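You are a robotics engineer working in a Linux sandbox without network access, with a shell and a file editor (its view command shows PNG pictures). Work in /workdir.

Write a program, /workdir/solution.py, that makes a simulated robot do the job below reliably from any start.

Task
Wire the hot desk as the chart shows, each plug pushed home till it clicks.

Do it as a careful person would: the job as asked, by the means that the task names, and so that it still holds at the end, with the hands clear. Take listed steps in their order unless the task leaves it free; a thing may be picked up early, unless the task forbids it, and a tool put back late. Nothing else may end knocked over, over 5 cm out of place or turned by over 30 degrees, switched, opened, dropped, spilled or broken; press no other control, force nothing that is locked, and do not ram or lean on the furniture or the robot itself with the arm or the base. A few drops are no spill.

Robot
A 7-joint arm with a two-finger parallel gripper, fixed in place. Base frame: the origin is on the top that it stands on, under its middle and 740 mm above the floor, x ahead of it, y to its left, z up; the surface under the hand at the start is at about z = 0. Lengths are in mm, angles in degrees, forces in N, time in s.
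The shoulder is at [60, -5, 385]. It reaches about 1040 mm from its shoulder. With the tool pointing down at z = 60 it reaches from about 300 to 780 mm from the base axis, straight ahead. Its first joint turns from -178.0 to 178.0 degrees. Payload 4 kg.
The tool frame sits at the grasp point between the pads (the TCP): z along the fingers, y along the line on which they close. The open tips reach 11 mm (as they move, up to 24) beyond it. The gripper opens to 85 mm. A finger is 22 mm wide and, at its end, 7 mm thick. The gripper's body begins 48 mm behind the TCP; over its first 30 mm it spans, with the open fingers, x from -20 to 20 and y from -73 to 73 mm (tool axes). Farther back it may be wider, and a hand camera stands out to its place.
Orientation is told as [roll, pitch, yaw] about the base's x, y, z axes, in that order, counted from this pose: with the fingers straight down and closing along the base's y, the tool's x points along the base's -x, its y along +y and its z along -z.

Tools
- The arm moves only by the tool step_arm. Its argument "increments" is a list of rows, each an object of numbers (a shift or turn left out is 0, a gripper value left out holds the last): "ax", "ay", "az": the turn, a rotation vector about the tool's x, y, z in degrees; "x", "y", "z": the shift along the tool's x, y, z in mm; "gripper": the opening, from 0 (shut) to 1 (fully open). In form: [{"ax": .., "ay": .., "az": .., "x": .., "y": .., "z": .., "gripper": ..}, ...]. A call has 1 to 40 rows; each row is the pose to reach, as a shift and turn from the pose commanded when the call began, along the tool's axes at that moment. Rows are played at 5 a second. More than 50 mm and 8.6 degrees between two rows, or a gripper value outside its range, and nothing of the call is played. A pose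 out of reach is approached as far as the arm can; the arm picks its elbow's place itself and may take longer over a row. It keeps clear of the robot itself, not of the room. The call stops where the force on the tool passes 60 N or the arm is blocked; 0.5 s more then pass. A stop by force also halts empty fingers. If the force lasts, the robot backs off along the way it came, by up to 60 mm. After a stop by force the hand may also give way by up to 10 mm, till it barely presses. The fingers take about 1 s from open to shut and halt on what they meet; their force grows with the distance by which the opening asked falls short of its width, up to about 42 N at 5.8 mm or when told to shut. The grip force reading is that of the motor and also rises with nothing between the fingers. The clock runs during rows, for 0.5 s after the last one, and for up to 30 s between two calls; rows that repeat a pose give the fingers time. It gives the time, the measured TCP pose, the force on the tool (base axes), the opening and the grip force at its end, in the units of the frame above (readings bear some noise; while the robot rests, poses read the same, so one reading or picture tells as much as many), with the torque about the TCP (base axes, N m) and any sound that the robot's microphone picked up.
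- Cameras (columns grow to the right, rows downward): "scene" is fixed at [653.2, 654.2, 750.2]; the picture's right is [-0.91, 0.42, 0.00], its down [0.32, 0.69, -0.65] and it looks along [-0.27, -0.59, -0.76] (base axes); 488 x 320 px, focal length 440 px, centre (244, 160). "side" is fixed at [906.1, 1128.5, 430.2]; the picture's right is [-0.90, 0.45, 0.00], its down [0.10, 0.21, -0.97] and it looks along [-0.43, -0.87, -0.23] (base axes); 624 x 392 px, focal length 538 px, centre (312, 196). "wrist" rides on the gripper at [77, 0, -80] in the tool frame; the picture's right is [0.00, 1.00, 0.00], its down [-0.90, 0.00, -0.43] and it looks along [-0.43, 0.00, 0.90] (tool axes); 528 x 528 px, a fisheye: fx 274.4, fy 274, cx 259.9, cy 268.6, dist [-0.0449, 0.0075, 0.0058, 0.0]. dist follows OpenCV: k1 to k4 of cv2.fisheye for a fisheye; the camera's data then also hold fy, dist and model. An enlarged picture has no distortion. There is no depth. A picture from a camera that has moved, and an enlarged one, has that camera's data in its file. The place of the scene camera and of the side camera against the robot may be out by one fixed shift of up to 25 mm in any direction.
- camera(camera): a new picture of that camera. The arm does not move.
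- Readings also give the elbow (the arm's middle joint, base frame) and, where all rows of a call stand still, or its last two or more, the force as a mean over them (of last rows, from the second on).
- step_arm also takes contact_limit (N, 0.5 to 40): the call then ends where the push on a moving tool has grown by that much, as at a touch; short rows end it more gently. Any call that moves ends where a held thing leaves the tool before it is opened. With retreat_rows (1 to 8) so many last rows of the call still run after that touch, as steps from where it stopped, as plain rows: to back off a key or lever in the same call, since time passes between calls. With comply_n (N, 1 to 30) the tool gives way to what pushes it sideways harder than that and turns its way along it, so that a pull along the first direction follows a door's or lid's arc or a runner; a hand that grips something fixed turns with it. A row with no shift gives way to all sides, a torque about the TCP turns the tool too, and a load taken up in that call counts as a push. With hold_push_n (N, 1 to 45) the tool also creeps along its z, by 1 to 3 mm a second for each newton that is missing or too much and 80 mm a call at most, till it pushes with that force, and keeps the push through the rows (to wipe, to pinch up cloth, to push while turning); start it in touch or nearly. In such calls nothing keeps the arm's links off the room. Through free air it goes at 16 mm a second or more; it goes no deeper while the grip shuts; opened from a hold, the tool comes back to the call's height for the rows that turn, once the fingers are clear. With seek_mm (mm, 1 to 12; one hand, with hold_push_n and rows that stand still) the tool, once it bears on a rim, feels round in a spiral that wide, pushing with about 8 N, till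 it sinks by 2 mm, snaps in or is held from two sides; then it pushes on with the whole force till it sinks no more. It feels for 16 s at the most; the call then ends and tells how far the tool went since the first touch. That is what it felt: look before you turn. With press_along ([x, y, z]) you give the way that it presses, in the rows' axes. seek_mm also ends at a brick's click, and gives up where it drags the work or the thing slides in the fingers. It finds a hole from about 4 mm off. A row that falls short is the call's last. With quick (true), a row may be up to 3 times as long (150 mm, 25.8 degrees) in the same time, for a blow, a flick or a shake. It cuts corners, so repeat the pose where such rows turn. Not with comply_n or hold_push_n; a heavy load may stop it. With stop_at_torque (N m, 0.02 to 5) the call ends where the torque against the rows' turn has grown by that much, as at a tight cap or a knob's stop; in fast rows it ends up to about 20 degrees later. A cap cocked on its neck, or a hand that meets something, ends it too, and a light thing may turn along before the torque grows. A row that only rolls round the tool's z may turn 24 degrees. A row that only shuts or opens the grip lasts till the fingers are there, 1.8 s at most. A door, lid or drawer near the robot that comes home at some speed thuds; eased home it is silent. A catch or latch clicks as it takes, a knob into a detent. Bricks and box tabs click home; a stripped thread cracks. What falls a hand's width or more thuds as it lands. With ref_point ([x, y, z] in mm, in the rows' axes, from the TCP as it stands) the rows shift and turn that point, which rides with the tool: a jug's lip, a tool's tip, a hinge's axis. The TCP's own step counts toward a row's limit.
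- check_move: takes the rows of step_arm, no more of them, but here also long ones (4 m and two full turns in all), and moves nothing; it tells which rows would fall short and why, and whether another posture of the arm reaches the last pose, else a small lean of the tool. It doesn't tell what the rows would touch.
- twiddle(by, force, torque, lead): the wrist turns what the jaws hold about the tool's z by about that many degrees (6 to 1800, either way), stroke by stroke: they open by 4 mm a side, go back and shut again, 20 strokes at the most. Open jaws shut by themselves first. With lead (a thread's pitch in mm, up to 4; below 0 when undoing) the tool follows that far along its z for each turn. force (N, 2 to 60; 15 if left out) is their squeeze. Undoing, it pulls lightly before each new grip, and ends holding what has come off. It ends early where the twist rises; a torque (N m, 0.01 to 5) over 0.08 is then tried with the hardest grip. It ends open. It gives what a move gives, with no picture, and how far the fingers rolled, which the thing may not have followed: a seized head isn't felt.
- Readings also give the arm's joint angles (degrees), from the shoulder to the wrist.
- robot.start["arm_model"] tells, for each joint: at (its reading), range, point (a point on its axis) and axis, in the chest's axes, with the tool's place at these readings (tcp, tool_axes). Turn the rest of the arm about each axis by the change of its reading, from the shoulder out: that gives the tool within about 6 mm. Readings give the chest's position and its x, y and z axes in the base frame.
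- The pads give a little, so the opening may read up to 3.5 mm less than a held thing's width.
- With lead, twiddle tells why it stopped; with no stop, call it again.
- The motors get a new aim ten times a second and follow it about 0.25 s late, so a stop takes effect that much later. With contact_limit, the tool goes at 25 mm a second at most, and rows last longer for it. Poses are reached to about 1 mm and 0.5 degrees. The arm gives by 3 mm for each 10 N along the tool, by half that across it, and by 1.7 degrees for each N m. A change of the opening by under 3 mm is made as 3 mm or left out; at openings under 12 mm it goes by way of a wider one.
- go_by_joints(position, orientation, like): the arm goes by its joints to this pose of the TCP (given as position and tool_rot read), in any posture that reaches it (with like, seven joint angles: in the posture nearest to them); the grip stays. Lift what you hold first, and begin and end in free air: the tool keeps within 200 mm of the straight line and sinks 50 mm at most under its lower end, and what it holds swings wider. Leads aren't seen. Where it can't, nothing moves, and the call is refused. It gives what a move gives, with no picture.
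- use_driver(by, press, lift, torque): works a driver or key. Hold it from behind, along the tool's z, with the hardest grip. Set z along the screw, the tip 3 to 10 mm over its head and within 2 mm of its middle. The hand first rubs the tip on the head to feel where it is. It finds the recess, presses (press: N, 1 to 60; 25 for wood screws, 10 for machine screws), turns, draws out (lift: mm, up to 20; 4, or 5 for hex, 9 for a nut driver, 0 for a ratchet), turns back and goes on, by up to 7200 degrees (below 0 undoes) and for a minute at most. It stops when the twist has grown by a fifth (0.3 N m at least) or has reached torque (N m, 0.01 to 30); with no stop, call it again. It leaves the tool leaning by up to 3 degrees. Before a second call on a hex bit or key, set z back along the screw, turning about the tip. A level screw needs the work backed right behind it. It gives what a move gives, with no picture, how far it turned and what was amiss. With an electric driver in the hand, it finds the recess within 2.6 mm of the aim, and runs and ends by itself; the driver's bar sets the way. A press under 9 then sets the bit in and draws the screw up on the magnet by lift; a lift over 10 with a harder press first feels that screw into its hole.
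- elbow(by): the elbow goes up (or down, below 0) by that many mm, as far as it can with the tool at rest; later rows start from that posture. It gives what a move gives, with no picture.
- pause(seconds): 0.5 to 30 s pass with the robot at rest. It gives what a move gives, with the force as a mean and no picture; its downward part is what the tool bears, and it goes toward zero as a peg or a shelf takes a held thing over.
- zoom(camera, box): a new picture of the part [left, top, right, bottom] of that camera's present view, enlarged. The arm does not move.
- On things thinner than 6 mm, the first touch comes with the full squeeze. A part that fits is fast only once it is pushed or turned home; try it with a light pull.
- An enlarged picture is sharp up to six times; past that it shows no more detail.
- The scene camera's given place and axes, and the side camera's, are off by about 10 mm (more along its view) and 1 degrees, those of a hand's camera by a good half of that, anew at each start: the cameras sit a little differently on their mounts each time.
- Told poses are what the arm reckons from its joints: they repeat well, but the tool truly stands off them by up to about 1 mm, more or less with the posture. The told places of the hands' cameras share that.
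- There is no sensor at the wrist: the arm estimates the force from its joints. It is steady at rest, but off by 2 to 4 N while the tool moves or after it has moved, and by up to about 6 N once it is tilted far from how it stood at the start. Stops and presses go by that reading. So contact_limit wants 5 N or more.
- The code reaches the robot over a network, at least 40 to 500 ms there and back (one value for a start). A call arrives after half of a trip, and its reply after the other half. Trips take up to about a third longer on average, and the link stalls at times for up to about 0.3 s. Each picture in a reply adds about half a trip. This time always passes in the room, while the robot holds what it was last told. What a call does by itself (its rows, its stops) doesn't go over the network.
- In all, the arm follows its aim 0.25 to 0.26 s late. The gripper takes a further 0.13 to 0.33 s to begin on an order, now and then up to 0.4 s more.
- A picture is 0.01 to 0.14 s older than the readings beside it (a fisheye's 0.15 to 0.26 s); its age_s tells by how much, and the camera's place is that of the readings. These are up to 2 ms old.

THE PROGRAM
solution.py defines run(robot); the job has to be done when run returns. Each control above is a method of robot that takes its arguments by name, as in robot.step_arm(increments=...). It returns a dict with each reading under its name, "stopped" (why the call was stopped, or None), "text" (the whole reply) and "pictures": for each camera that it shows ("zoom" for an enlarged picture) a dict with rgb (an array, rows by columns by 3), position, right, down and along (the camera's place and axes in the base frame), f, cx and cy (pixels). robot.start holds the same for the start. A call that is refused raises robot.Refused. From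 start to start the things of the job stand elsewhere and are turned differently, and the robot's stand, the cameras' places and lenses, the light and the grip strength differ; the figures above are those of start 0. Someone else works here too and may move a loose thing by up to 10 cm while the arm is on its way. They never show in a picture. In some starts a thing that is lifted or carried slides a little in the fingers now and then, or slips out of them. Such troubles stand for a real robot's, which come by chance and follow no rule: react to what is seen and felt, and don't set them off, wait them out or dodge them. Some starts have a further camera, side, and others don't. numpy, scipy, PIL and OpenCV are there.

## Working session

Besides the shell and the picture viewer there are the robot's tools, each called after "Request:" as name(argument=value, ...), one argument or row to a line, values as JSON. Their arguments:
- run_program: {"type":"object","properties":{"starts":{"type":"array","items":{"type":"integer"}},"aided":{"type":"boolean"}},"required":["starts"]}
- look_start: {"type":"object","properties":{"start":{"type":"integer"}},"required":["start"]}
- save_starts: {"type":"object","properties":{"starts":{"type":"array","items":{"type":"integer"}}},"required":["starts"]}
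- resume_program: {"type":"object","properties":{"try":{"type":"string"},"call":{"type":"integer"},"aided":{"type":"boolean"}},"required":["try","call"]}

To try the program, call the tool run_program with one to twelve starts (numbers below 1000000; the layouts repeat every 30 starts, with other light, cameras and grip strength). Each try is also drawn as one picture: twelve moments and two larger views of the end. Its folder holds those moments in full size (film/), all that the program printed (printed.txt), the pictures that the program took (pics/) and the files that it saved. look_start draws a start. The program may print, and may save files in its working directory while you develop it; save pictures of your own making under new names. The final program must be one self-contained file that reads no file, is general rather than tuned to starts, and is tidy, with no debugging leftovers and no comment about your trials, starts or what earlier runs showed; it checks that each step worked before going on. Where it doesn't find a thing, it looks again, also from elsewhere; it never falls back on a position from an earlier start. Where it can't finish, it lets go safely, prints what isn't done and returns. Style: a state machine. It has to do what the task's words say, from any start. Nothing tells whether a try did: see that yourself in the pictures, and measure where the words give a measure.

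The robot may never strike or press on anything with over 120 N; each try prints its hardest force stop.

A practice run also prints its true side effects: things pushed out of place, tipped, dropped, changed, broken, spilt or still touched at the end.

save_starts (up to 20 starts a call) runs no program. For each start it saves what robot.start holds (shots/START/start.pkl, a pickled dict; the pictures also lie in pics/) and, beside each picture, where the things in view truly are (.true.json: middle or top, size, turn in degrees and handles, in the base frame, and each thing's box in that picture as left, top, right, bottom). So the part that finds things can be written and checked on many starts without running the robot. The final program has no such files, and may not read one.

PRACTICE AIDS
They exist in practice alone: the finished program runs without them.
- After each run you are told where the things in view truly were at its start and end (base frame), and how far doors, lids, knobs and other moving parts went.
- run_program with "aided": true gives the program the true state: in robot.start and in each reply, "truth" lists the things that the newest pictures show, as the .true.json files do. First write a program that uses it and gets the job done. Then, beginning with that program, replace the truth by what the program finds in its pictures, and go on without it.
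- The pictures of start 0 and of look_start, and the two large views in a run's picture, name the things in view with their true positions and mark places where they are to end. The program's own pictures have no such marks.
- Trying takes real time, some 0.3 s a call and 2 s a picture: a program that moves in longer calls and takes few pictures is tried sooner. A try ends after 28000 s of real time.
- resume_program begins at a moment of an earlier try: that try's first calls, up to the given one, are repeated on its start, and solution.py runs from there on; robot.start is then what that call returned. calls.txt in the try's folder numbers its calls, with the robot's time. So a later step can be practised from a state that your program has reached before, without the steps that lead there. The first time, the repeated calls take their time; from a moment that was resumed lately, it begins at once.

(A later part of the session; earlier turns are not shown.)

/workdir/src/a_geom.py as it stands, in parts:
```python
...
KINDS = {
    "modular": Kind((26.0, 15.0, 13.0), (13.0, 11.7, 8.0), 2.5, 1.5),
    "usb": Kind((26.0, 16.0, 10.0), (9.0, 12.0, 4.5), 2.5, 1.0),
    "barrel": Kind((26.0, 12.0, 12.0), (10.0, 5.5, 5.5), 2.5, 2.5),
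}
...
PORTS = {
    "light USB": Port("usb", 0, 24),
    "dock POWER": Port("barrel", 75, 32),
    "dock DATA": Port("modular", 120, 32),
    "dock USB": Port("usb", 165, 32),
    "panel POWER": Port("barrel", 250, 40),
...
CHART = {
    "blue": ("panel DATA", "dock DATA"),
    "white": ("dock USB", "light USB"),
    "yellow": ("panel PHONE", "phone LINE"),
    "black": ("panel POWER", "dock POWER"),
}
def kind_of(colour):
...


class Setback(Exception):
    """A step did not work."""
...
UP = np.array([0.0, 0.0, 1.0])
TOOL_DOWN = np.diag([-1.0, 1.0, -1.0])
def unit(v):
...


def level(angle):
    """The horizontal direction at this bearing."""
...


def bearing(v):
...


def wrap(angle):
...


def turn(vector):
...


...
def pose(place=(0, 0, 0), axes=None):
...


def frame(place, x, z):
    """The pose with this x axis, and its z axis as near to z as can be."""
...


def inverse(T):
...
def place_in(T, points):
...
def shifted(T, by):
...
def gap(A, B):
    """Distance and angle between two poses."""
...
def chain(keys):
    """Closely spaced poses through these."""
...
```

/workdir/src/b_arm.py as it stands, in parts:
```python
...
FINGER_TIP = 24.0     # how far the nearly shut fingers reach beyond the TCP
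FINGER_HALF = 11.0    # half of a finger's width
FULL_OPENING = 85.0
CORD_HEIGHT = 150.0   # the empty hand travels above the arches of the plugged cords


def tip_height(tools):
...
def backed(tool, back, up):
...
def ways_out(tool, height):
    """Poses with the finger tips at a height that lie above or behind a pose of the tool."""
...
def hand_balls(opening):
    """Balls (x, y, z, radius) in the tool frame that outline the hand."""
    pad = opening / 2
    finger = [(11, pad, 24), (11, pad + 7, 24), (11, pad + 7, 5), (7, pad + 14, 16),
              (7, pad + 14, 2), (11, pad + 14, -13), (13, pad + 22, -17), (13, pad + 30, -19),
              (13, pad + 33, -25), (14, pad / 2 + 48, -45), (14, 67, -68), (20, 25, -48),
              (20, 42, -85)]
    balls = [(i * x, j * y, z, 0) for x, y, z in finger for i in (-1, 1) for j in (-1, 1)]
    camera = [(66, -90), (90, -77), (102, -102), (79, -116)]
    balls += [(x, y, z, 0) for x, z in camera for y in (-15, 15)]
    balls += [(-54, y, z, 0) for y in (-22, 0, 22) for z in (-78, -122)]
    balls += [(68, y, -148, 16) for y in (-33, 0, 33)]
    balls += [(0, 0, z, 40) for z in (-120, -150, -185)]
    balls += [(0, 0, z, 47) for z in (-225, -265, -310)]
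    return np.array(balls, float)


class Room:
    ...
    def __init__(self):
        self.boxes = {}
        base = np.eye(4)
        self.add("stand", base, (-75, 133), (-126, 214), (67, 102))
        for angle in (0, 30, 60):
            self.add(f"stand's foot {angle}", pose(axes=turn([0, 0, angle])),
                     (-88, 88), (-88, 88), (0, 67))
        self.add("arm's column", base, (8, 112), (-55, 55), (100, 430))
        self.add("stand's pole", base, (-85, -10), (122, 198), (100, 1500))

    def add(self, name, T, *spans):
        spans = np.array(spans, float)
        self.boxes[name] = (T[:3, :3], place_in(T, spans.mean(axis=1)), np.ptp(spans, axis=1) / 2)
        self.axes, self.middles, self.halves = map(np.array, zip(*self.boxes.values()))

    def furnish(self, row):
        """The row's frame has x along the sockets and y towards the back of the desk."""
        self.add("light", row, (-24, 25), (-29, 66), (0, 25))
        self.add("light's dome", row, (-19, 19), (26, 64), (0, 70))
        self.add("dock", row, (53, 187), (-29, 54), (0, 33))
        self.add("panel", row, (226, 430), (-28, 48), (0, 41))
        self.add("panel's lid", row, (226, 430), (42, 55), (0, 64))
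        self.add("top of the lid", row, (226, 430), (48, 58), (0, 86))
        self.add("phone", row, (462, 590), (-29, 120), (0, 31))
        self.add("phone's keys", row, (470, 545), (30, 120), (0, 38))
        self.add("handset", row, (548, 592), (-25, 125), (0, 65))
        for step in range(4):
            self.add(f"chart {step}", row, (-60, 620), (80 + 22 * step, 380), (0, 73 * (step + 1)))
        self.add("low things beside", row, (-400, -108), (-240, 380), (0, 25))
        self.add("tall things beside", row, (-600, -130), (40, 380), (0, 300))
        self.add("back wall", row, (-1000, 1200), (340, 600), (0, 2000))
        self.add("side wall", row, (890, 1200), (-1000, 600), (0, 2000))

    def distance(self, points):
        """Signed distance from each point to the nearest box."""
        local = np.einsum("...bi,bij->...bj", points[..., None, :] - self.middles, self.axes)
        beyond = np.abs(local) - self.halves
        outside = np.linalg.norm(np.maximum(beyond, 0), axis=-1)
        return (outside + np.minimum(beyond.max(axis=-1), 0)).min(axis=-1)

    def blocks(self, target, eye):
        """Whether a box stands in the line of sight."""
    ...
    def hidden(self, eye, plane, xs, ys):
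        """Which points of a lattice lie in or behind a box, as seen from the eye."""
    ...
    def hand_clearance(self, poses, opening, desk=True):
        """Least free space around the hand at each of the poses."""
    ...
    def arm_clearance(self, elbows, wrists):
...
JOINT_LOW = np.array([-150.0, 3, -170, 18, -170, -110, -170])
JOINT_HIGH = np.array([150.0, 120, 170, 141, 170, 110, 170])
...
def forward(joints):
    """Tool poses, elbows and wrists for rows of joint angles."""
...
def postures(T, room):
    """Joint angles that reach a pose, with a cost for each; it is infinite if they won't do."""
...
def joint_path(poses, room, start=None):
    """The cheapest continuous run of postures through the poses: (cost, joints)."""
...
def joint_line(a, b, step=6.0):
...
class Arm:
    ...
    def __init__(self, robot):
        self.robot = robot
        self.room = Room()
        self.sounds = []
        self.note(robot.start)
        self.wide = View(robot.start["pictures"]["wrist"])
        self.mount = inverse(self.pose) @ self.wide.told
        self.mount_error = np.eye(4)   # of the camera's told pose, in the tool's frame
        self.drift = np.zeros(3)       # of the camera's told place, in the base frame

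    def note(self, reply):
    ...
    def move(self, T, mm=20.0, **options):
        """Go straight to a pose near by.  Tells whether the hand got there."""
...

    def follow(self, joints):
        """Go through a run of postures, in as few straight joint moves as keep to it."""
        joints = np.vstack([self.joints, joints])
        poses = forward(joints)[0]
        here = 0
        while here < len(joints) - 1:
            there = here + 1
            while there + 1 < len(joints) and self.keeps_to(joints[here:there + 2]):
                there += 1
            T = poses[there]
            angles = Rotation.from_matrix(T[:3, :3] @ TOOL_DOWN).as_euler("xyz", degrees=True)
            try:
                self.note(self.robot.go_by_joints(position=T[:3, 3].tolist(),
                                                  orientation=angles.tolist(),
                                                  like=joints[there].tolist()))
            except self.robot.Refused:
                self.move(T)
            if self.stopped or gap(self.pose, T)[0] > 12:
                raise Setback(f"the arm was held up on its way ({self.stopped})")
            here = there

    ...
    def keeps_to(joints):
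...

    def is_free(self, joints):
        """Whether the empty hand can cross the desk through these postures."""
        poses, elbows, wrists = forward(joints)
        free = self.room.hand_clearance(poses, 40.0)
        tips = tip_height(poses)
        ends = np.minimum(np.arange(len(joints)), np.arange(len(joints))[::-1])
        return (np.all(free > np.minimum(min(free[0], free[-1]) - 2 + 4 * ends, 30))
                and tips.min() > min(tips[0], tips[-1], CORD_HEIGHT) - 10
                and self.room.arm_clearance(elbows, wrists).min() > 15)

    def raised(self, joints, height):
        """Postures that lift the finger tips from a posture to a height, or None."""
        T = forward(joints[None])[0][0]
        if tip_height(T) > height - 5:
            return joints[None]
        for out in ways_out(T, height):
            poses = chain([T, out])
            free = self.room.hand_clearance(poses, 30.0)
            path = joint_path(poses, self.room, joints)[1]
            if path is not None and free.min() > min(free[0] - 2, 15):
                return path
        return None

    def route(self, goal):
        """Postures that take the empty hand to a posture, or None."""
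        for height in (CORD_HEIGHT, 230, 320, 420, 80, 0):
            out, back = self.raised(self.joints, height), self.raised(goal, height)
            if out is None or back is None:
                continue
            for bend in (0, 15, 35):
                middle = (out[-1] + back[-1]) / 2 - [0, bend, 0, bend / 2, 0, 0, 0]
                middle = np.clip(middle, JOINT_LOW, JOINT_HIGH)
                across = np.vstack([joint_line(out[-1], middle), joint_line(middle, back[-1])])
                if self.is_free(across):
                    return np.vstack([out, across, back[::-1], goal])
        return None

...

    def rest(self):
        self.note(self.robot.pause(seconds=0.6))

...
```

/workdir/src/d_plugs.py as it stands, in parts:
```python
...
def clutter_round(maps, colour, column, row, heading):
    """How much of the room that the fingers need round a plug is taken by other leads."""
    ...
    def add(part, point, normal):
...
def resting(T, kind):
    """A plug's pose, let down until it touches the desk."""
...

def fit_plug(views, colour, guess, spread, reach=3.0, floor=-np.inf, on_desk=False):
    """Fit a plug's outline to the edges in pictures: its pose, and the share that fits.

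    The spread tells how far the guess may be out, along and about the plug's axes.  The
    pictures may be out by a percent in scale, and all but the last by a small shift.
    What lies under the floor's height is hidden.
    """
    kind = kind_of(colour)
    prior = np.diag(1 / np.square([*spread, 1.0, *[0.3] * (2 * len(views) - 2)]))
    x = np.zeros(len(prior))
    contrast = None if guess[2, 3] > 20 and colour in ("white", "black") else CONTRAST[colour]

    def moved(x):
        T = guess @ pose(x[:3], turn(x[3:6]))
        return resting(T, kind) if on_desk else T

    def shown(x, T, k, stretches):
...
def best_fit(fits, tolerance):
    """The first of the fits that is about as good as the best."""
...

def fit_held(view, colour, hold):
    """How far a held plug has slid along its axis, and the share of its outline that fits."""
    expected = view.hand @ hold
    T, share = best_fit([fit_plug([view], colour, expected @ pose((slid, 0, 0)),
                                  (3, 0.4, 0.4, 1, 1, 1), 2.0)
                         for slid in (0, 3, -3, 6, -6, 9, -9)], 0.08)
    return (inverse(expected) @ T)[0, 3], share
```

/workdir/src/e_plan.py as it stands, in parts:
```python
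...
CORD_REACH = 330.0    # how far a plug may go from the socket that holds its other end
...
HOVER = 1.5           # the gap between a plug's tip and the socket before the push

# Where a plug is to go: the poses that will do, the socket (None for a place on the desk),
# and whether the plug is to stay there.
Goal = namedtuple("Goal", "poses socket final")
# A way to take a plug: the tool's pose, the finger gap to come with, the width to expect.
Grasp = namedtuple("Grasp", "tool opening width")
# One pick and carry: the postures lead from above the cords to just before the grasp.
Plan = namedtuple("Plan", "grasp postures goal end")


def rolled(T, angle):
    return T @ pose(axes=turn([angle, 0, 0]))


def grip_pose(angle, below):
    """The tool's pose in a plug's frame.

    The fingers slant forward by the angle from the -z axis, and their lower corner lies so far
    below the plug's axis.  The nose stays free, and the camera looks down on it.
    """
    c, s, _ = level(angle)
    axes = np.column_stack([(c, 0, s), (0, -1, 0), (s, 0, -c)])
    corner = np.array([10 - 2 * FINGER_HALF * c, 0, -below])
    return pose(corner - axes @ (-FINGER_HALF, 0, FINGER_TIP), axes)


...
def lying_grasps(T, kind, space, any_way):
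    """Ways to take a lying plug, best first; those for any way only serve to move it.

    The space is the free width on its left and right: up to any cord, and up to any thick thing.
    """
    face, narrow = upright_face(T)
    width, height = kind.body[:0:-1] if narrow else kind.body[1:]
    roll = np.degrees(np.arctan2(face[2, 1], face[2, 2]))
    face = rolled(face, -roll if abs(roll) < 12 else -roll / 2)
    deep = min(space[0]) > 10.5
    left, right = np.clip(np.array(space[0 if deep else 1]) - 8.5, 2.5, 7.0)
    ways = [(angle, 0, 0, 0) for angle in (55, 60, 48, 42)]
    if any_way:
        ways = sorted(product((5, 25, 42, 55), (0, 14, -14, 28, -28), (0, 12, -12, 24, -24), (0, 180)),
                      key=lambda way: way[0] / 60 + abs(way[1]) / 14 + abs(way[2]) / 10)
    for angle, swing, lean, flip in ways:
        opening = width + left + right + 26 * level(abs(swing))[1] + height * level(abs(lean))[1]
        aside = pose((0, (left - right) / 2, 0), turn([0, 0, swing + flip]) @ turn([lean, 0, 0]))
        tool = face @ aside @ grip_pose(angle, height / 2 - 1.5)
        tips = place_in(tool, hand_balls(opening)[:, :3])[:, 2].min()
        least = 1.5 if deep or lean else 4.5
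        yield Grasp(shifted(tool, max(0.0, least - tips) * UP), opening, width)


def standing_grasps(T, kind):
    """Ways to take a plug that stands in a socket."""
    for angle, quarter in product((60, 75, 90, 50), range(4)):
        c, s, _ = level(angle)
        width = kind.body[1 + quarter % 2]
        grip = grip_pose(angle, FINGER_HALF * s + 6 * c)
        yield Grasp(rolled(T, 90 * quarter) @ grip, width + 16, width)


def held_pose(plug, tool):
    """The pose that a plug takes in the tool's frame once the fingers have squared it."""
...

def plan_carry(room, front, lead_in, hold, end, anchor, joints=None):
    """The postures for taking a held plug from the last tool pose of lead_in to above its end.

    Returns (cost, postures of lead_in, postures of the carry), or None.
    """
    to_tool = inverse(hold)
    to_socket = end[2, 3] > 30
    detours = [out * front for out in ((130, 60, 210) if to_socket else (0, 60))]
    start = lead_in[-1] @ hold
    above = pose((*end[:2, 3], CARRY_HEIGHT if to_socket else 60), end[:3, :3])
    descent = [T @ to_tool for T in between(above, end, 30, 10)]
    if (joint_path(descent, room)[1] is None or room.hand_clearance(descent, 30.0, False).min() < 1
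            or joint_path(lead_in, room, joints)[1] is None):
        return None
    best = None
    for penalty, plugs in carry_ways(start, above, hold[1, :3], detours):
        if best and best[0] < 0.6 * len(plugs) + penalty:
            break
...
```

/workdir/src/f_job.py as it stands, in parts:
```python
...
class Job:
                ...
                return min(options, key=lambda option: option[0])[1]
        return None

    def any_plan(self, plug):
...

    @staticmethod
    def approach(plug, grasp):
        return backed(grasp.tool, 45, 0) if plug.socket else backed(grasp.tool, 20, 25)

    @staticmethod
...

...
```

```bash
cd /workdir && cp -r src src_v20 && python3 - <<'E'
import re
def sub(path, old, new, count=1):
    s=open(path).read()
    assert s.count(old)>=1, (path, old)
    open(path,'w').write(s.replace(old,new,count))
b='src/b_arm.py'
sub(b,'''CORD_HEIGHT = 150.0   # the empty hand travels above the arches of the plugged cords
''','''CORD_HEIGHT = 150.0   # the hand travels above the cords that trail over the desk
ARCH_HEIGHT = 260.0   # and above the arches that they make over the sockets
''')
sub(b,'''              (13, pad + 33, -25), (14, pad / 2 + 48, -45), (14, 67, -68), (20, 25, -48),
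              (20, 42, -85)]
''','''              (20, 25, -48), (20, 42, -85), (14, 67, -68)]
    links = [(13, pad + 33, -25), (14, pad / 2 + 48, -45), (14, 67, -68)]
    finger += [p for a, b in zip(links, links[1:]) for p in np.linspace(a, b, 4)[:3]]
''')
sub(b,'''        self.boxes = {}
        base''','''        self.boxes, self.row = {}, None
        base''')
sub(b,'''        self.axes, self.middles, self.halves = map(np.array, zip(*self.boxes.values()))

''','''        self.axes, self.middles, self.halves = map(np.array, zip(*self.boxes.values()))

    def remove(self, name):
        self.boxes.pop(name, None)
        self.axes, self.middles, self.halves = map(np.array, zip(*self.boxes.values()))

''')
sub(b,'''        self.add("light", row''','''        self.row = row
        self.add("light", row''')
sub(b,'(548, 592), (-25, 125), (0, 65)','(545, 595), (-28, 125), (0, 68)')
sub(b,'''    def distance(self, points):''','''    def cord_heights(self, poses):
        """How high cords may reach under the hand at each of the poses."""
        if self.row is None:
            return np.full(len(poses), CORD_HEIGHT)
        x, y, _ = place_in(inverse(self.row), poses[:, :3, 3]).T
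        return np.where((y > -60) & (x > -60) & (x < 570), ARCH_HEIGHT, CORD_HEIGHT)

    def distance(self, points):''')
s=open(b).read()
i=s.index('    def follow(self, joints):'); j=s.index('    @staticmethod\n    def keeps_to')
s=s[:i]+'''    def go(self, joints):
        """One straight move of the joints."""
        T = forward(joints[None])[0][0]
        angles = Rotation.from_matrix(T[:3, :3] @ TOOL_DOWN).as_euler("xyz", degrees=True)
        try:
            self.note(self.robot.go_by_joints(position=T[:3, 3].tolist(),
                                              orientation=angles.tolist(), like=joints.tolist()))
        except self.robot.Refused:
            self.move(T, contact_limit=25)
        if self.stopped or gap(self.pose, T)[0] > 12:
            raise Setback(f"the arm was held up on its way ({self.stopped})")

    def follow(self, joints):
        """Go through a run of postures, in as few straight joint moves as keep to it."""
        joints = np.vstack([self.joints, joints])
        here = 0
        while here < len(joints) - 1:
            there = here + 1
            while there + 1 < len(joints) and self.keeps_to(joints[here:there + 2]):
                there += 1
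            self.go(joints[there])
            self.trail.append(joints[there])
            here = there

    def is_low(self):
        return tip_height(self.pose) < CORD_HEIGHT - 15

    def retreat(self):
        """Go back the way that the arm came, until the fingers are above the cords."""
        while self.trail and self.is_low():
            self.go(self.trail.pop())

'''+s[j:]
i=s.index('    def is_free(self, joints):'); j=s.index('    def raised(self')
s=s[:i]+'''    def is_free(self, joints, over_cords):
        """Whether the hand can cross the desk through these postures."""
        poses, elbows, wrists = forward(joints)
        free = self.room.hand_clearance(poses, 40.0)
        tips = tip_height(poses)
        ends = np.minimum(np.arange(len(joints)), np.arange(len(joints))[::-1])
        least = self.room.cord_heights(poses) if over_cords else min(*tips[[0, -1]], CORD_HEIGHT)
        return (np.all(free > np.minimum(min(free[0], free[-1]) - 2 + 4 * ends, 30))
                and np.all(tips > least - 15)
                and self.room.arm_clearance(elbows, wrists).min() > 15)

'''+s[j:]
i=s.index('    def route(self, goal):'); j=s.index('    def rest(self):')
s=s[:i]+'''    def route(self, goal, over_cords):
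        """Postures that take the hand to a posture, or None."""
        heights = (CORD_HEIGHT, ARCH_HEIGHT, 330, 420) if over_cords else (230, CORD_HEIGHT, 80, 0)
        for height in heights:
            out, back = self.raised(self.joints, height), self.raised(goal, height)
            if out is None or back is None:
                continue
            for bend in (0, 15, 35):
                middle = (out[-1] + back[-1]) / 2 - [0, bend, 0, bend / 2, 0, 0, 0]
                middle = np.clip(middle, JOINT_LOW, JOINT_HIGH)
                across = np.vstack([joint_line(out[-1], middle), joint_line(middle, back[-1])])
                if self.is_free(across, over_cords):
                    return np.vstack([out, across, back[::-1], goal])
        return None

    def travel(self, goals):
        """Take the hand to the first of these postures that it can get to."""
        for over_cords, goal in product((True, False), goals):
            joints = self.route(goal, over_cords)
            if joints is not None:
                return self.follow(joints)
        if not (len(goals) and self.trail and self.is_low()):
            raise Setback("no free way for the arm")
        self.retreat()
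        return self.travel(goals)

    def visit(self, choices, near=None):
        """Take the hand to one of many poses, in a posture close to the joint angles near.

        The poses come in lists, the best list first.
        """
        near = self.joints if near is None else near
        options = []
        for rank, poses in enumerate(choices):
            for T in poses if len(options) <= 12 else ():
                q, cost = postures(T, self.room)
                if np.isfinite(cost).any() and self.room.hand_clearance(T, 40.0) > 25:
                    cost = cost + np.linalg.norm(q - near, axis=1) / 120 + 0.7 * rank
                    options += [(cost[i], q[i]) for i in np.argsort(cost)[:2] if cost[i] < np.inf]
        self.travel([q for _, q in sorted(options, key=lambda option: option[0])[:10]])

    def hover(self, place, near=None):
        """Take the fingers to a place high over the desk, pointing whichever way suits."""
        ways = [-UP] + [unit(k * level(a) - UP) for k in (0.8, 3) for a in range(0, 360, 60)]
        self.visit([[frame(place, np.cross(level(a), way), way)
                     for way in ways for a in range(0, 360, 45)]], near)

    def aim(self, target, outwards, distance, above_axis, headings=range(0, 360, 20), near=None):
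        """Put the camera at a distance from a target, which shows so many degrees over its axis.

        The outward directions come in order of preference.  Headings are the allowed bearings
        of the picture's top.
        """
        to_tool = pose(axes=turn([-above_axis, 0, 0])) @ inverse(self.mount)
        self.visit([[frame(target + distance * out, np.cross(level(top), out), -out) @ to_tool
                     for top in headings if not self.room.blocks(target, target + distance * out)]
                    for out in unit(outwards)], near)
        self.rest()

'''+s[j:]
s=s.replace('''        self.sounds = []
''','''        self.sounds = []
        self.trail = []                # the postures that the arm has gone through
''')
open(b,'w').write(s)

d='src/d_plugs.py'
sub(d,'''def fit_plug(views, colour, guess, spread, reach=3.0, floor=-np.inf, on_desk=False):''',
'''def fit_plug(views, colour, guess, spread, reach=3.0, mouth=None, on_desk=False):''')
sub(d,'''    What lies under the floor's height is hidden.
    """
    kind = kind_of(colour)
''','''    A plug in a socket turns about the socket's mouth, and what lies under that is hidden.
    """
    kind = kind_of(colour)
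    floor = -np.inf if mouth is None else mouth[2]
    pivot = pose((0 if mouth is None else place_in(inverse(guess), mouth)[0], 0, 0))
''')
sub(d,'''        T = guess @ pose(x[:3], turn(x[3:6]))
''','''        T = guess @ pivot @ pose(x[:3], turn(x[3:6])) @ inverse(pivot)
''')
s=open(d).read()
i=s.index('def fit_held(')
s=s[:i]+'''def fit_standing(views, colour, guess, mouth, leans):
    """Fit a plug in a socket; it may have risen, and may lean by about one of these angles."""
    upright = frame(mouth, -UP, guess[:3, 2])
    height = np.linalg.norm(guess[:3, 3] - mouth)
    tilts = {(0, *tilt) for lean in leans for tilt in ((lean, 0), (0, lean))}
    guesses = [upright @ pose(axes=turn(tilt)) @ pose((-height - up, 0, 0))
               for tilt in sorted(tilts, key=np.linalg.norm) for up in (0, 3, 6)]
    spread = (3, 0.6, 0.4, 30 if PORTS[CHART[colour][0]].kind == "barrel" else 4, 3, 3)
    return best_fit([fit_plug(views, colour, T, spread, 2.5, mouth) for T in guesses], 0.06)


def held_rolls(kind, hold, opening):
    """How a held plug may have rolled to keep the fingers so far apart: (angle, its spread)."""
    width, thickness = kind.body[1:]
    corner = bearing((width, thickness))
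    slack = np.degrees(np.arccos(min(1, opening / np.hypot(width, thickness))))
    states = [(angle, 0.5) for angle, size in ((0, width), (90, thickness))
              if abs(opening - size) < 0.9]
    states += [(angle, 6) for angle in (corner - slack, corner + slack) if 5 < angle < 85]
    rolls = {(wrap(bearing(hold[1, 1:3]) - sign * angle - half).round(3), spread)
             for angle, spread in states for sign in (1, -1) for half in (0, 180)}
    rolls = sorted(rolls, key=lambda roll: abs(roll[0]))
    return [roll for roll in rolls if abs(roll[0]) < min(abs(rolls[0][0]) + 65, 100)]


def fit_held(view, colour, hold, opening):
    """How far a held plug has slid along and rolled about its axis, and the share that fits."""
    expected = view.hand @ hold
    fits = []
    for roll, spread in held_rolls(kind_of(colour), hold, opening) or [(0, 0.5)]:
        for slid in sorted(range(-18, 19, 3), key=abs):
            guess = expected @ pose((slid, 0, 0), turn([roll, 0, 0]))
            T, share = fit_plug([view], colour, guess, (3, 0.4, 0.4, spread, 1, 1), 2.0)
            change = inverse(expected) @ T
            fits.append(((change[0, 3], bearing(change[1:3, 1])), share))
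    (slid, roll), share = best_fit(fits, 0.08)
    return slid, roll, share


'''
open(d,'w').write(s)

e='src/e_plan.py'
s=open(e).read()
i=s.index('# Where a plug is to go'); j=s.index('def rolled(')
s=s[:i]+'''# Where a plug is to go: the poses that will do, the socket (None for a place on the desk),
# and whether the plug is to stay there.
Goal = namedtuple("Goal", "poses socket final")
# A way to take a plug: the tool's pose, and the finger gap to come with.
Grasp = namedtuple("Grasp", "tool opening")
# One pick and carry: the postures lead from above the cords to just before the grasp.
# With no goal, the lead is to be hoisted and laid out anew.
Plan = namedtuple("Plan", "grasp postures goal")


'''+s[j:]
s=s.replace('''    face = rolled(face, -roll if abs(roll) < 12 else -roll / 2)
''','''    askew = roll - (np.clip(roll, -10, 10) if abs(roll) > 5 else 0)
    face = rolled(face, -askew)
    width = (width, height, 0) @ level(abs(askew))
    below = min(face[2, 3], height / 2 + 3) - 1.5
''')
s=s.replace("grip_pose(angle, height / 2 - 1.5)","grip_pose(angle, below)")
s=s.replace("max(0.0, least - tips) * UP), opening, width)","max(0.0, least - tips) * UP), opening)")
s=s.replace('''        width = kind.body[1 + quarter % 2]
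        grip = grip_pose(angle, FINGER_HALF * s + 6 * c)
        yield Grasp(rolled(T, 90 * quarter) @ grip, width + 16, width)
''','''        grip = pose((-1, 0, 0)) @ grip_pose(angle, FINGER_HALF * s + 6 * c)
        yield Grasp(rolled(T, 90 * quarter) @ grip, kind.body[1 + quarter % 2] + 16)
''')
s=s.replace('''def plan_carry(room, front, lead_in, hold, end, anchor, joints=None):''','''def plan_carry(room, lead_in, hold, end, anchor, joints=None):''')
s=s.replace('''    to_socket = end[2, 3] > 30
    detours = [out * front for''','''    to_socket = end[2, 0] < -0.95
    detours = [-out * room.row[:3, 1] for''')
s=s.replace("CARRY_HEIGHT if to_socket else 60), end[:3, :3])","CARRY_HEIGHT if to_socket else end[2, 3] + 50), end[:3, :3])")
open(e,'w').write(s)
E
cat > src/f_desk.py <<'E'
# ------------------------------------------------------------------ what is known about the desk

# The part of the desk where leads are looked for, in the row's frame.
DESK_ALONG, DESK_ACROSS = np.arange(-150.0, 780), np.arange(-470.0, -26)
LANES = (-110, -150, -190, -240)   # where leads may be laid down


class Plug:
    """A plug that lies on the desk or is in a socket."""

    def __init__(self, colour, T, socket=None, clutter=0.0):
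        self.colour, self.kind, self.pose = colour, kind_of(colour), T
        self.socket, self.clutter = socket, clutter
        self.space = ((20.0, 20.0), (20.0, 20.0))

    def approach(self, tool):
        """Where the fingers stand just before they take the plug."""
        return backed(tool, 45, 0) if self.socket else backed(tool, 20, 25)

    def lifted(self, tool):
        return backed(tool, 0, 45) if self.socket else backed(tool, 8, 32)


class Desk:
    """Where the sockets and the plugs are, and the plans that follow from that."""

    def __init__(self, room, row):
        self.room, self.row, self.front = room, row, -row[:3, 1]
        self.sockets = {name: place_in(row, (port.along, 0, port.height))
                        for name, port in PORTS.items()}
        self.home = {}           # the plugs that have clicked in, by socket
        self.standing = {}       # the plugs that stand in sockets without being home, by socket
        self.loose = []          # the plugs last seen lying on the desk
        self.maps = None         # the last survey's likeness maps
        self.tries = []          # the places where the hand has gone for a plug
        self.good_places = {}    # whether a plug laid at a place could be taken to its socket

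    def in_row(self, T):
        return inverse(self.row) @ T

    def tries_at(self, T):
        return sum(np.linalg.norm(T[:3, 3] - place) < 20 for place in self.tries)

    def clutter_at(self, colour, x, y, heading):
        return clutter_round(self.maps, colour, x - DESK_ALONG[0], y - DESK_ACROSS[0], heading)

    # ---- the sockets

    def seat(self, socket, depth, roll=0):
        """The pose of a plug whose tip is so deep in a socket."""
        kind = KINDS[PORTS[socket].kind]
        height = kind.body[0] / 2 + kind.nose[0] - depth
        return rolled(frame(self.sockets[socket] + height * UP, -UP, self.front), roll)

    def rise(self, T, socket):
        """How far a plug at this pose is from being fully in."""
        return T[2, 3] - self.sockets[socket][2] - KINDS[PORTS[socket].kind].body[0] / 2

    def fill(self, socket, colour, T):
        seated = shifted(T, -self.rise(T, socket) * UP)
        self.home[socket] = Plug(colour, seated, socket)
        self.room.add(socket, seated, (-14, 13), (-8, 8), (-7, 7))

    def empty(self, socket):
        self.home.pop(socket, None)
        self.standing.pop(socket, None)
        self.room.remove(socket)

    def open_sockets(self, colour):
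        return [socket for socket in CHART[colour] if socket not in self.home]

    def missing(self, colour):
        """How many of a lead's plugs are in no socket."""
        standing = sum(plug.colour == colour for plug in self.standing.values())
        return len(self.open_sockets(colour)) - standing

    def anchor(self, colour):
        """Where the lead is held fast, if one of its plugs is home."""
        filled = [socket for socket in CHART[colour] if socket in self.home]
        return self.sockets[filled[0]] + 40 * UP if filled else None

    def within_reach(self, socket):
        """Whether a plug taken from the desk can go into this socket without a change of grip."""
        return postures(self.seat(socket, 0) @ grip_pose(55, 5), self.room)[1].min() < 0.9

    def awkward_sockets(self, colour):
        """The lead's open sockets that need a change of grip; they are filled first."""
        return [socket for socket in self.open_sockets(colour) if not self.within_reach(socket)]

    def parking_sockets(self, colour):
        """The free sockets in which a plug of this lead could stand while the grip is changed."""
        kind = PORTS[CHART[colour][0]].kind
        return [s for s, port in PORTS.items() if port.kind == kind and self.within_reach(s)
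                and s not in self.home and s not in self.standing]

    def reserved(self, socket, colour):
        """Whether another lead still needs this socket for a change of grip."""
        return any(self.awkward_sockets(other) and self.parking_sockets(other) == [socket]
                   for other in CHART if other != colour)

    # ---- where a plug may go

    def socket_goal(self, socket, final=True):
        rolls = range(0, 360, 30) if PORTS[socket].kind == "barrel" else (0, 180)
        return Goal([self.seat(socket, -HOVER, roll) for roll in rolls], socket, final)

    def goals(self, plug):
        """Where to take a plug, best first: its socket, or one where the grip can be changed."""
        ends, awkward = self.open_sockets(plug.colour), self.awkward_sockets(plug.colour)
        if plug.socket in ends and not awkward:
            ends = [plug.socket]
        elif plug.socket:
            ends = [plug.socket] if plug.socket in awkward else awkward[:1] or ends
        elif awkward:
            free = sorted(self.parking_sockets(plug.colour),
                          key=lambda s: abs(PORTS[s].along - PORTS[awkward[0]].along))
            return [self.socket_goal(socket, final=False) for socket in free]
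        else:
            ends.sort(key=lambda s: -PORTS[s].along * self.in_row(plug.pose)[0, 0])
        return [self.socket_goal(s) for s in ends if not self.reserved(s, plug.colour)
                and (s == plug.socket or s not in self.standing)]

    def place(self, x, y, heading):
        return Goal([self.row @ pose((x, y, 6), turn([0, 0, heading]))], None, False)

    def places(self, plug, headings):
        """Free places on the desk for a plug, with one of these headings; the nearest first."""
        now = bearing(self.in_row(plug.pose)[:3, 0])
        anchor = self.anchor(plug.colour)
        places = []
        for x, y, heading in product(range(40, 600, 40), LANES, headings):
            goal = self.place(x, y, heading)
            distance = gap(goal.poses[0], plug.pose)[0]
            pull = 0 if anchor is None else np.linalg.norm(goal.poses[0][:3, 3] - anchor)
            if pull < CORD_REACH - 30 and distance > 35:
                places.append((distance / 100 + abs(wrap(heading - now)) / 60
                               + 20 * self.clutter_at(plug.colour, x, y, heading), goal))
        return [goal for _, goal in sorted(places, key=lambda place: place[0])]

    def better_places(self, plug):
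        """A few places on the desk from which the plug could be taken to its socket."""
        headings = []
        for goal in self.places(plug, (0, -30, -60, 180, 210, 240)):
            laid = Plug(plug.colour, goal.poses[0])
            heading = round(bearing(laid.pose[:3, 0]))
            key = (plug.colour, *self.home, *self.standing, *laid.pose[:2, 3].round(), heading)
            if headings.count(heading) < 2:
                if key not in self.good_places:
                    self.good_places[key] = bool(self.make_plan(laid, self.goals(laid)))
                if self.good_places[key]:
                    headings.append(heading)
                    yield goal

    def lane_ends(self, colour):
        """Places for a plug that leave room for the whole lead behind it; the freest first."""
        def clutter(end):
            (x, heading), y = end
            return sum(self.clutter_at(colour, x - back * level(heading)[0], y, heading)
                       for back in (0, 340, 370)) + abs(y - LANES[1]) / 4000

        ends = product(((500, 0), (110, 180), (440, 0), (170, 180)), LANES)
        return [self.place(x, y, heading) for (x, heading), y in sorted(ends, key=clutter)]

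    def ends(self, goal, kind, hold):
        """The poses of a goal that suit a grip, best first."""
        to_tool = inverse(hold)
        if goal.socket:
            return sorted(goal.poses, key=lambda T: (T @ to_tool)[:3, 0] @ -self.front)[:5]
        upright = max((rolled(goal.poses[0], roll) for roll in range(0, 360, 10)),
                      key=lambda T: place_in(T @ to_tool, (20, 0, -100))[2])
        ends = []
        for dip in (0, 25, 50):
            axes = turn(dip * np.cross(UP, upright[:3, 0])) @ upright[:3, :3]
            T = resting(pose(upright[:3, 3], axes), kind)
            fingers = place_in(T @ to_tool, hand_balls(kind.body[1] + 14)[:, :3])[:, 2].min()
            ends.append(shifted(T, (3 - min(fingers - 1, 0)) * UP))
        return ends

    # ---- how to take it there

    def grasps(self, plug, any_way):
        """The best few ways to take a plug, each with the tool's poses down from above the cords."""
        def way_in(grasp):
            before = plug.approach(grasp.tool)
            if self.room.hand_clearance([before, grasp.tool], grasp.opening, False).min() > 1.5:
                for entry in ways_out(before, CORD_HEIGHT):
                    poses = chain([entry, before])
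                    if (self.room.hand_clearance(poses, grasp.opening).min() > 1.5
                            and joint_path(poses + [grasp.tool], self.room)[1] is not None):
                        return poses
            return None

        grasps = (standing_grasps(plug.pose, plug.kind) if plug.socket
                  else lying_grasps(plug.pose, plug.kind, plug.space, any_way))
        return list(islice(((grasp, way) for grasp in grasps if (way := way_in(grasp))), 14))

    def carry_plan(self, plug, hold, goal, lead_in, joints=None):
        """A way for a held plug to a goal: (its end pose, cost, lead-in, postures), or None."""
        for end in self.ends(goal, plug.kind, hold):
            way = plan_carry(self.room, lead_in, hold, end, self.anchor(plug.colour), joints)
            if way:
                return (end, *way)
        return None

    def make_plan(self, plug, goals, any_way=False):
        """Choose a grasp and a goal for a plug: a Plan, or None."""
        grasps = self.grasps(plug, any_way)
        for goal in goals if grasps else ():
            options = []
            for grasp, way_in in grasps:
                lead_in = way_in + chain([grasp.tool, plug.lifted(grasp.tool)])
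                way = self.carry_plan(plug, held_pose(plug.pose, grasp.tool), goal, lead_in)
                if way:
                    options.append((way[1], Plan(grasp, way[2][:len(way_in)], goal)))
                if len(options) > (3 if plug.socket else 0):
                    break
            if options:
                return min(options, key=lambda option: option[0])[1]
        return None

    def direct_plan(self, plug):
        return self.make_plan(plug, self.goals(plug))

    def detour_plan(self, plug):
        return self.make_plan(plug, self.better_places(plug), any_way=True)

    def hoist_plan(self, plug):
        for grasp, way_in in self.grasps(plug, any_way=True):
            lead_in = way_in + chain([grasp.tool, plug.lifted(grasp.tool)])
            path = joint_path(lead_in, self.room)[1]
            if path is not None:
                return Plan(grasp, path[:len(way_in)], None)
        return None

    def handles(self, colour):
        """The plugs by which a lead could be hoisted."""
        for plugs in (self.home.values(), [*self.standing.values(), *self.loose]):
            plugs = [plug for plug in plugs if plug.colour == colour]
            if plugs:
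                return sorted(plugs, key=lambda plug: self.tries_at(plug.pose))
        return []

    def difficulty(self, plug):
        """Leads that need a change of grip go first, and a lead that is half in is finished."""
        ends, awkward = self.open_sockets(plug.colour), self.awkward_sockets(plug.colour)
        here = self.in_row(plug.pose)
        score = 6 * plug.clutter + 0.7 * self.tries_at(plug.pose) + 3 * len(ends) - here[1, 3] / 500
        if plug.socket:
            return score - 12
        if awkward:
            towards = PORTS[awkward[0]].along - np.mean([PORTS[s].along for s in ends])
            score -= 3.0 if here[0, 0] * towards < 0 else 4.0
        return score

    def drag_way(self, plug):
        """How to drag a lying plug: (postures to above it, tool's pose on it, shift), or None."""
        here = plug.pose[:3, 3] * (1, 1, 0)
        near_devices = self.in_row(plug.pose)[1, 3] > -90
        pull = 50 * (self.front if near_devices else unit(place_in(self.row, (300, -150, 0)) - here))
        leans = [turn(lean * self.row[:3, 0]) @ -UP for lean in (0, 12, 25)]
        leans += [unit(k * unit(here) - UP) for k in (0.5, 0.9)]
        for out, down, heading in product((0, 4, 8), leans, (0, 180, 30, -30, 90, -90)):
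            across = np.cross(down, level(bearing(self.front) + heading))
            tool = frame(here + out * self.front + 11 * UP, np.cross(across, down), down)
            tool = backed(tool, FINGER_TIP, 0)
            poses = chain([shifted(tool, 130 * UP), shifted(tool, 20 * UP)])
            stroke = chain([tool, shifted(tool, pull)])
            if not plug.socket and self.room.hand_clearance(poses + stroke, 0.0).min() > 2:
                path = joint_path(poses + stroke, self.room)[1]
                if path is not None:
                    return path[:len(poses)], tool, pull
        return None


E
rm src/f_job.py; sed -n '/^def lying_grasps/,/^def standing/p' src/e_plan.py
```

```text
def lying_grasps(T, kind, space, any_way):
    """Ways to take a lying plug, best first; those for any way only serve to move it.

    The space is the free width on its left and right: up to any cord, and up to any thick thing.
    """
    face, narrow = upright_face(T)
    width, height = kind.body[:0:-1] if narrow else kind.body[1:]
    roll = np.degrees(np.arctan2(face[2, 1], face[2, 2]))
    askew = roll - (np.clip(roll, -10, 10) if abs(roll) > 5 else 0)
    face = rolled(face, -askew)
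    width = (width, height, 0) @ level(abs(askew))
    below = min(face[2, 3], height / 2 + 3) - 1.5
    deep = min(space[0]) > 10.5
    left, right = np.clip(np.array(space[0 if deep else 1]) - 8.5, 2.5, 7.0)
    ways = [(angle, 0, 0, 0) for angle in (55, 60, 48, 42)]
    if any_way:
        ways = sorted(product((5, 25, 42, 55), (0, 14, -14, 28, -28), (0, 12, -12, 24, -24), (0, 180)),
                      key=lambda way: way[0] / 60 + abs(way[1]) / 14 + abs(way[2]) / 10)
    for angle, swing, lean, flip in ways:
        opening = width + left + right + 26 * level(abs(swing))[1] + height * level(abs(lean))[1]
        aside = pose((0, (left - right) / 2, 0), turn([0, 0, swing + flip]) @ turn([lean, 0, 0]))
        tool = face @ aside @ grip_pose(angle, below)
        tips = place_in(tool, hand_balls(opening)[:, :3])[:, 2].min()
        least = 1.5 if deep or lean else 4.5
        yield Grasp(shifted(tool, max(0.0, least - tips) * UP), opening)


def standing_grasps(T, kind):
```

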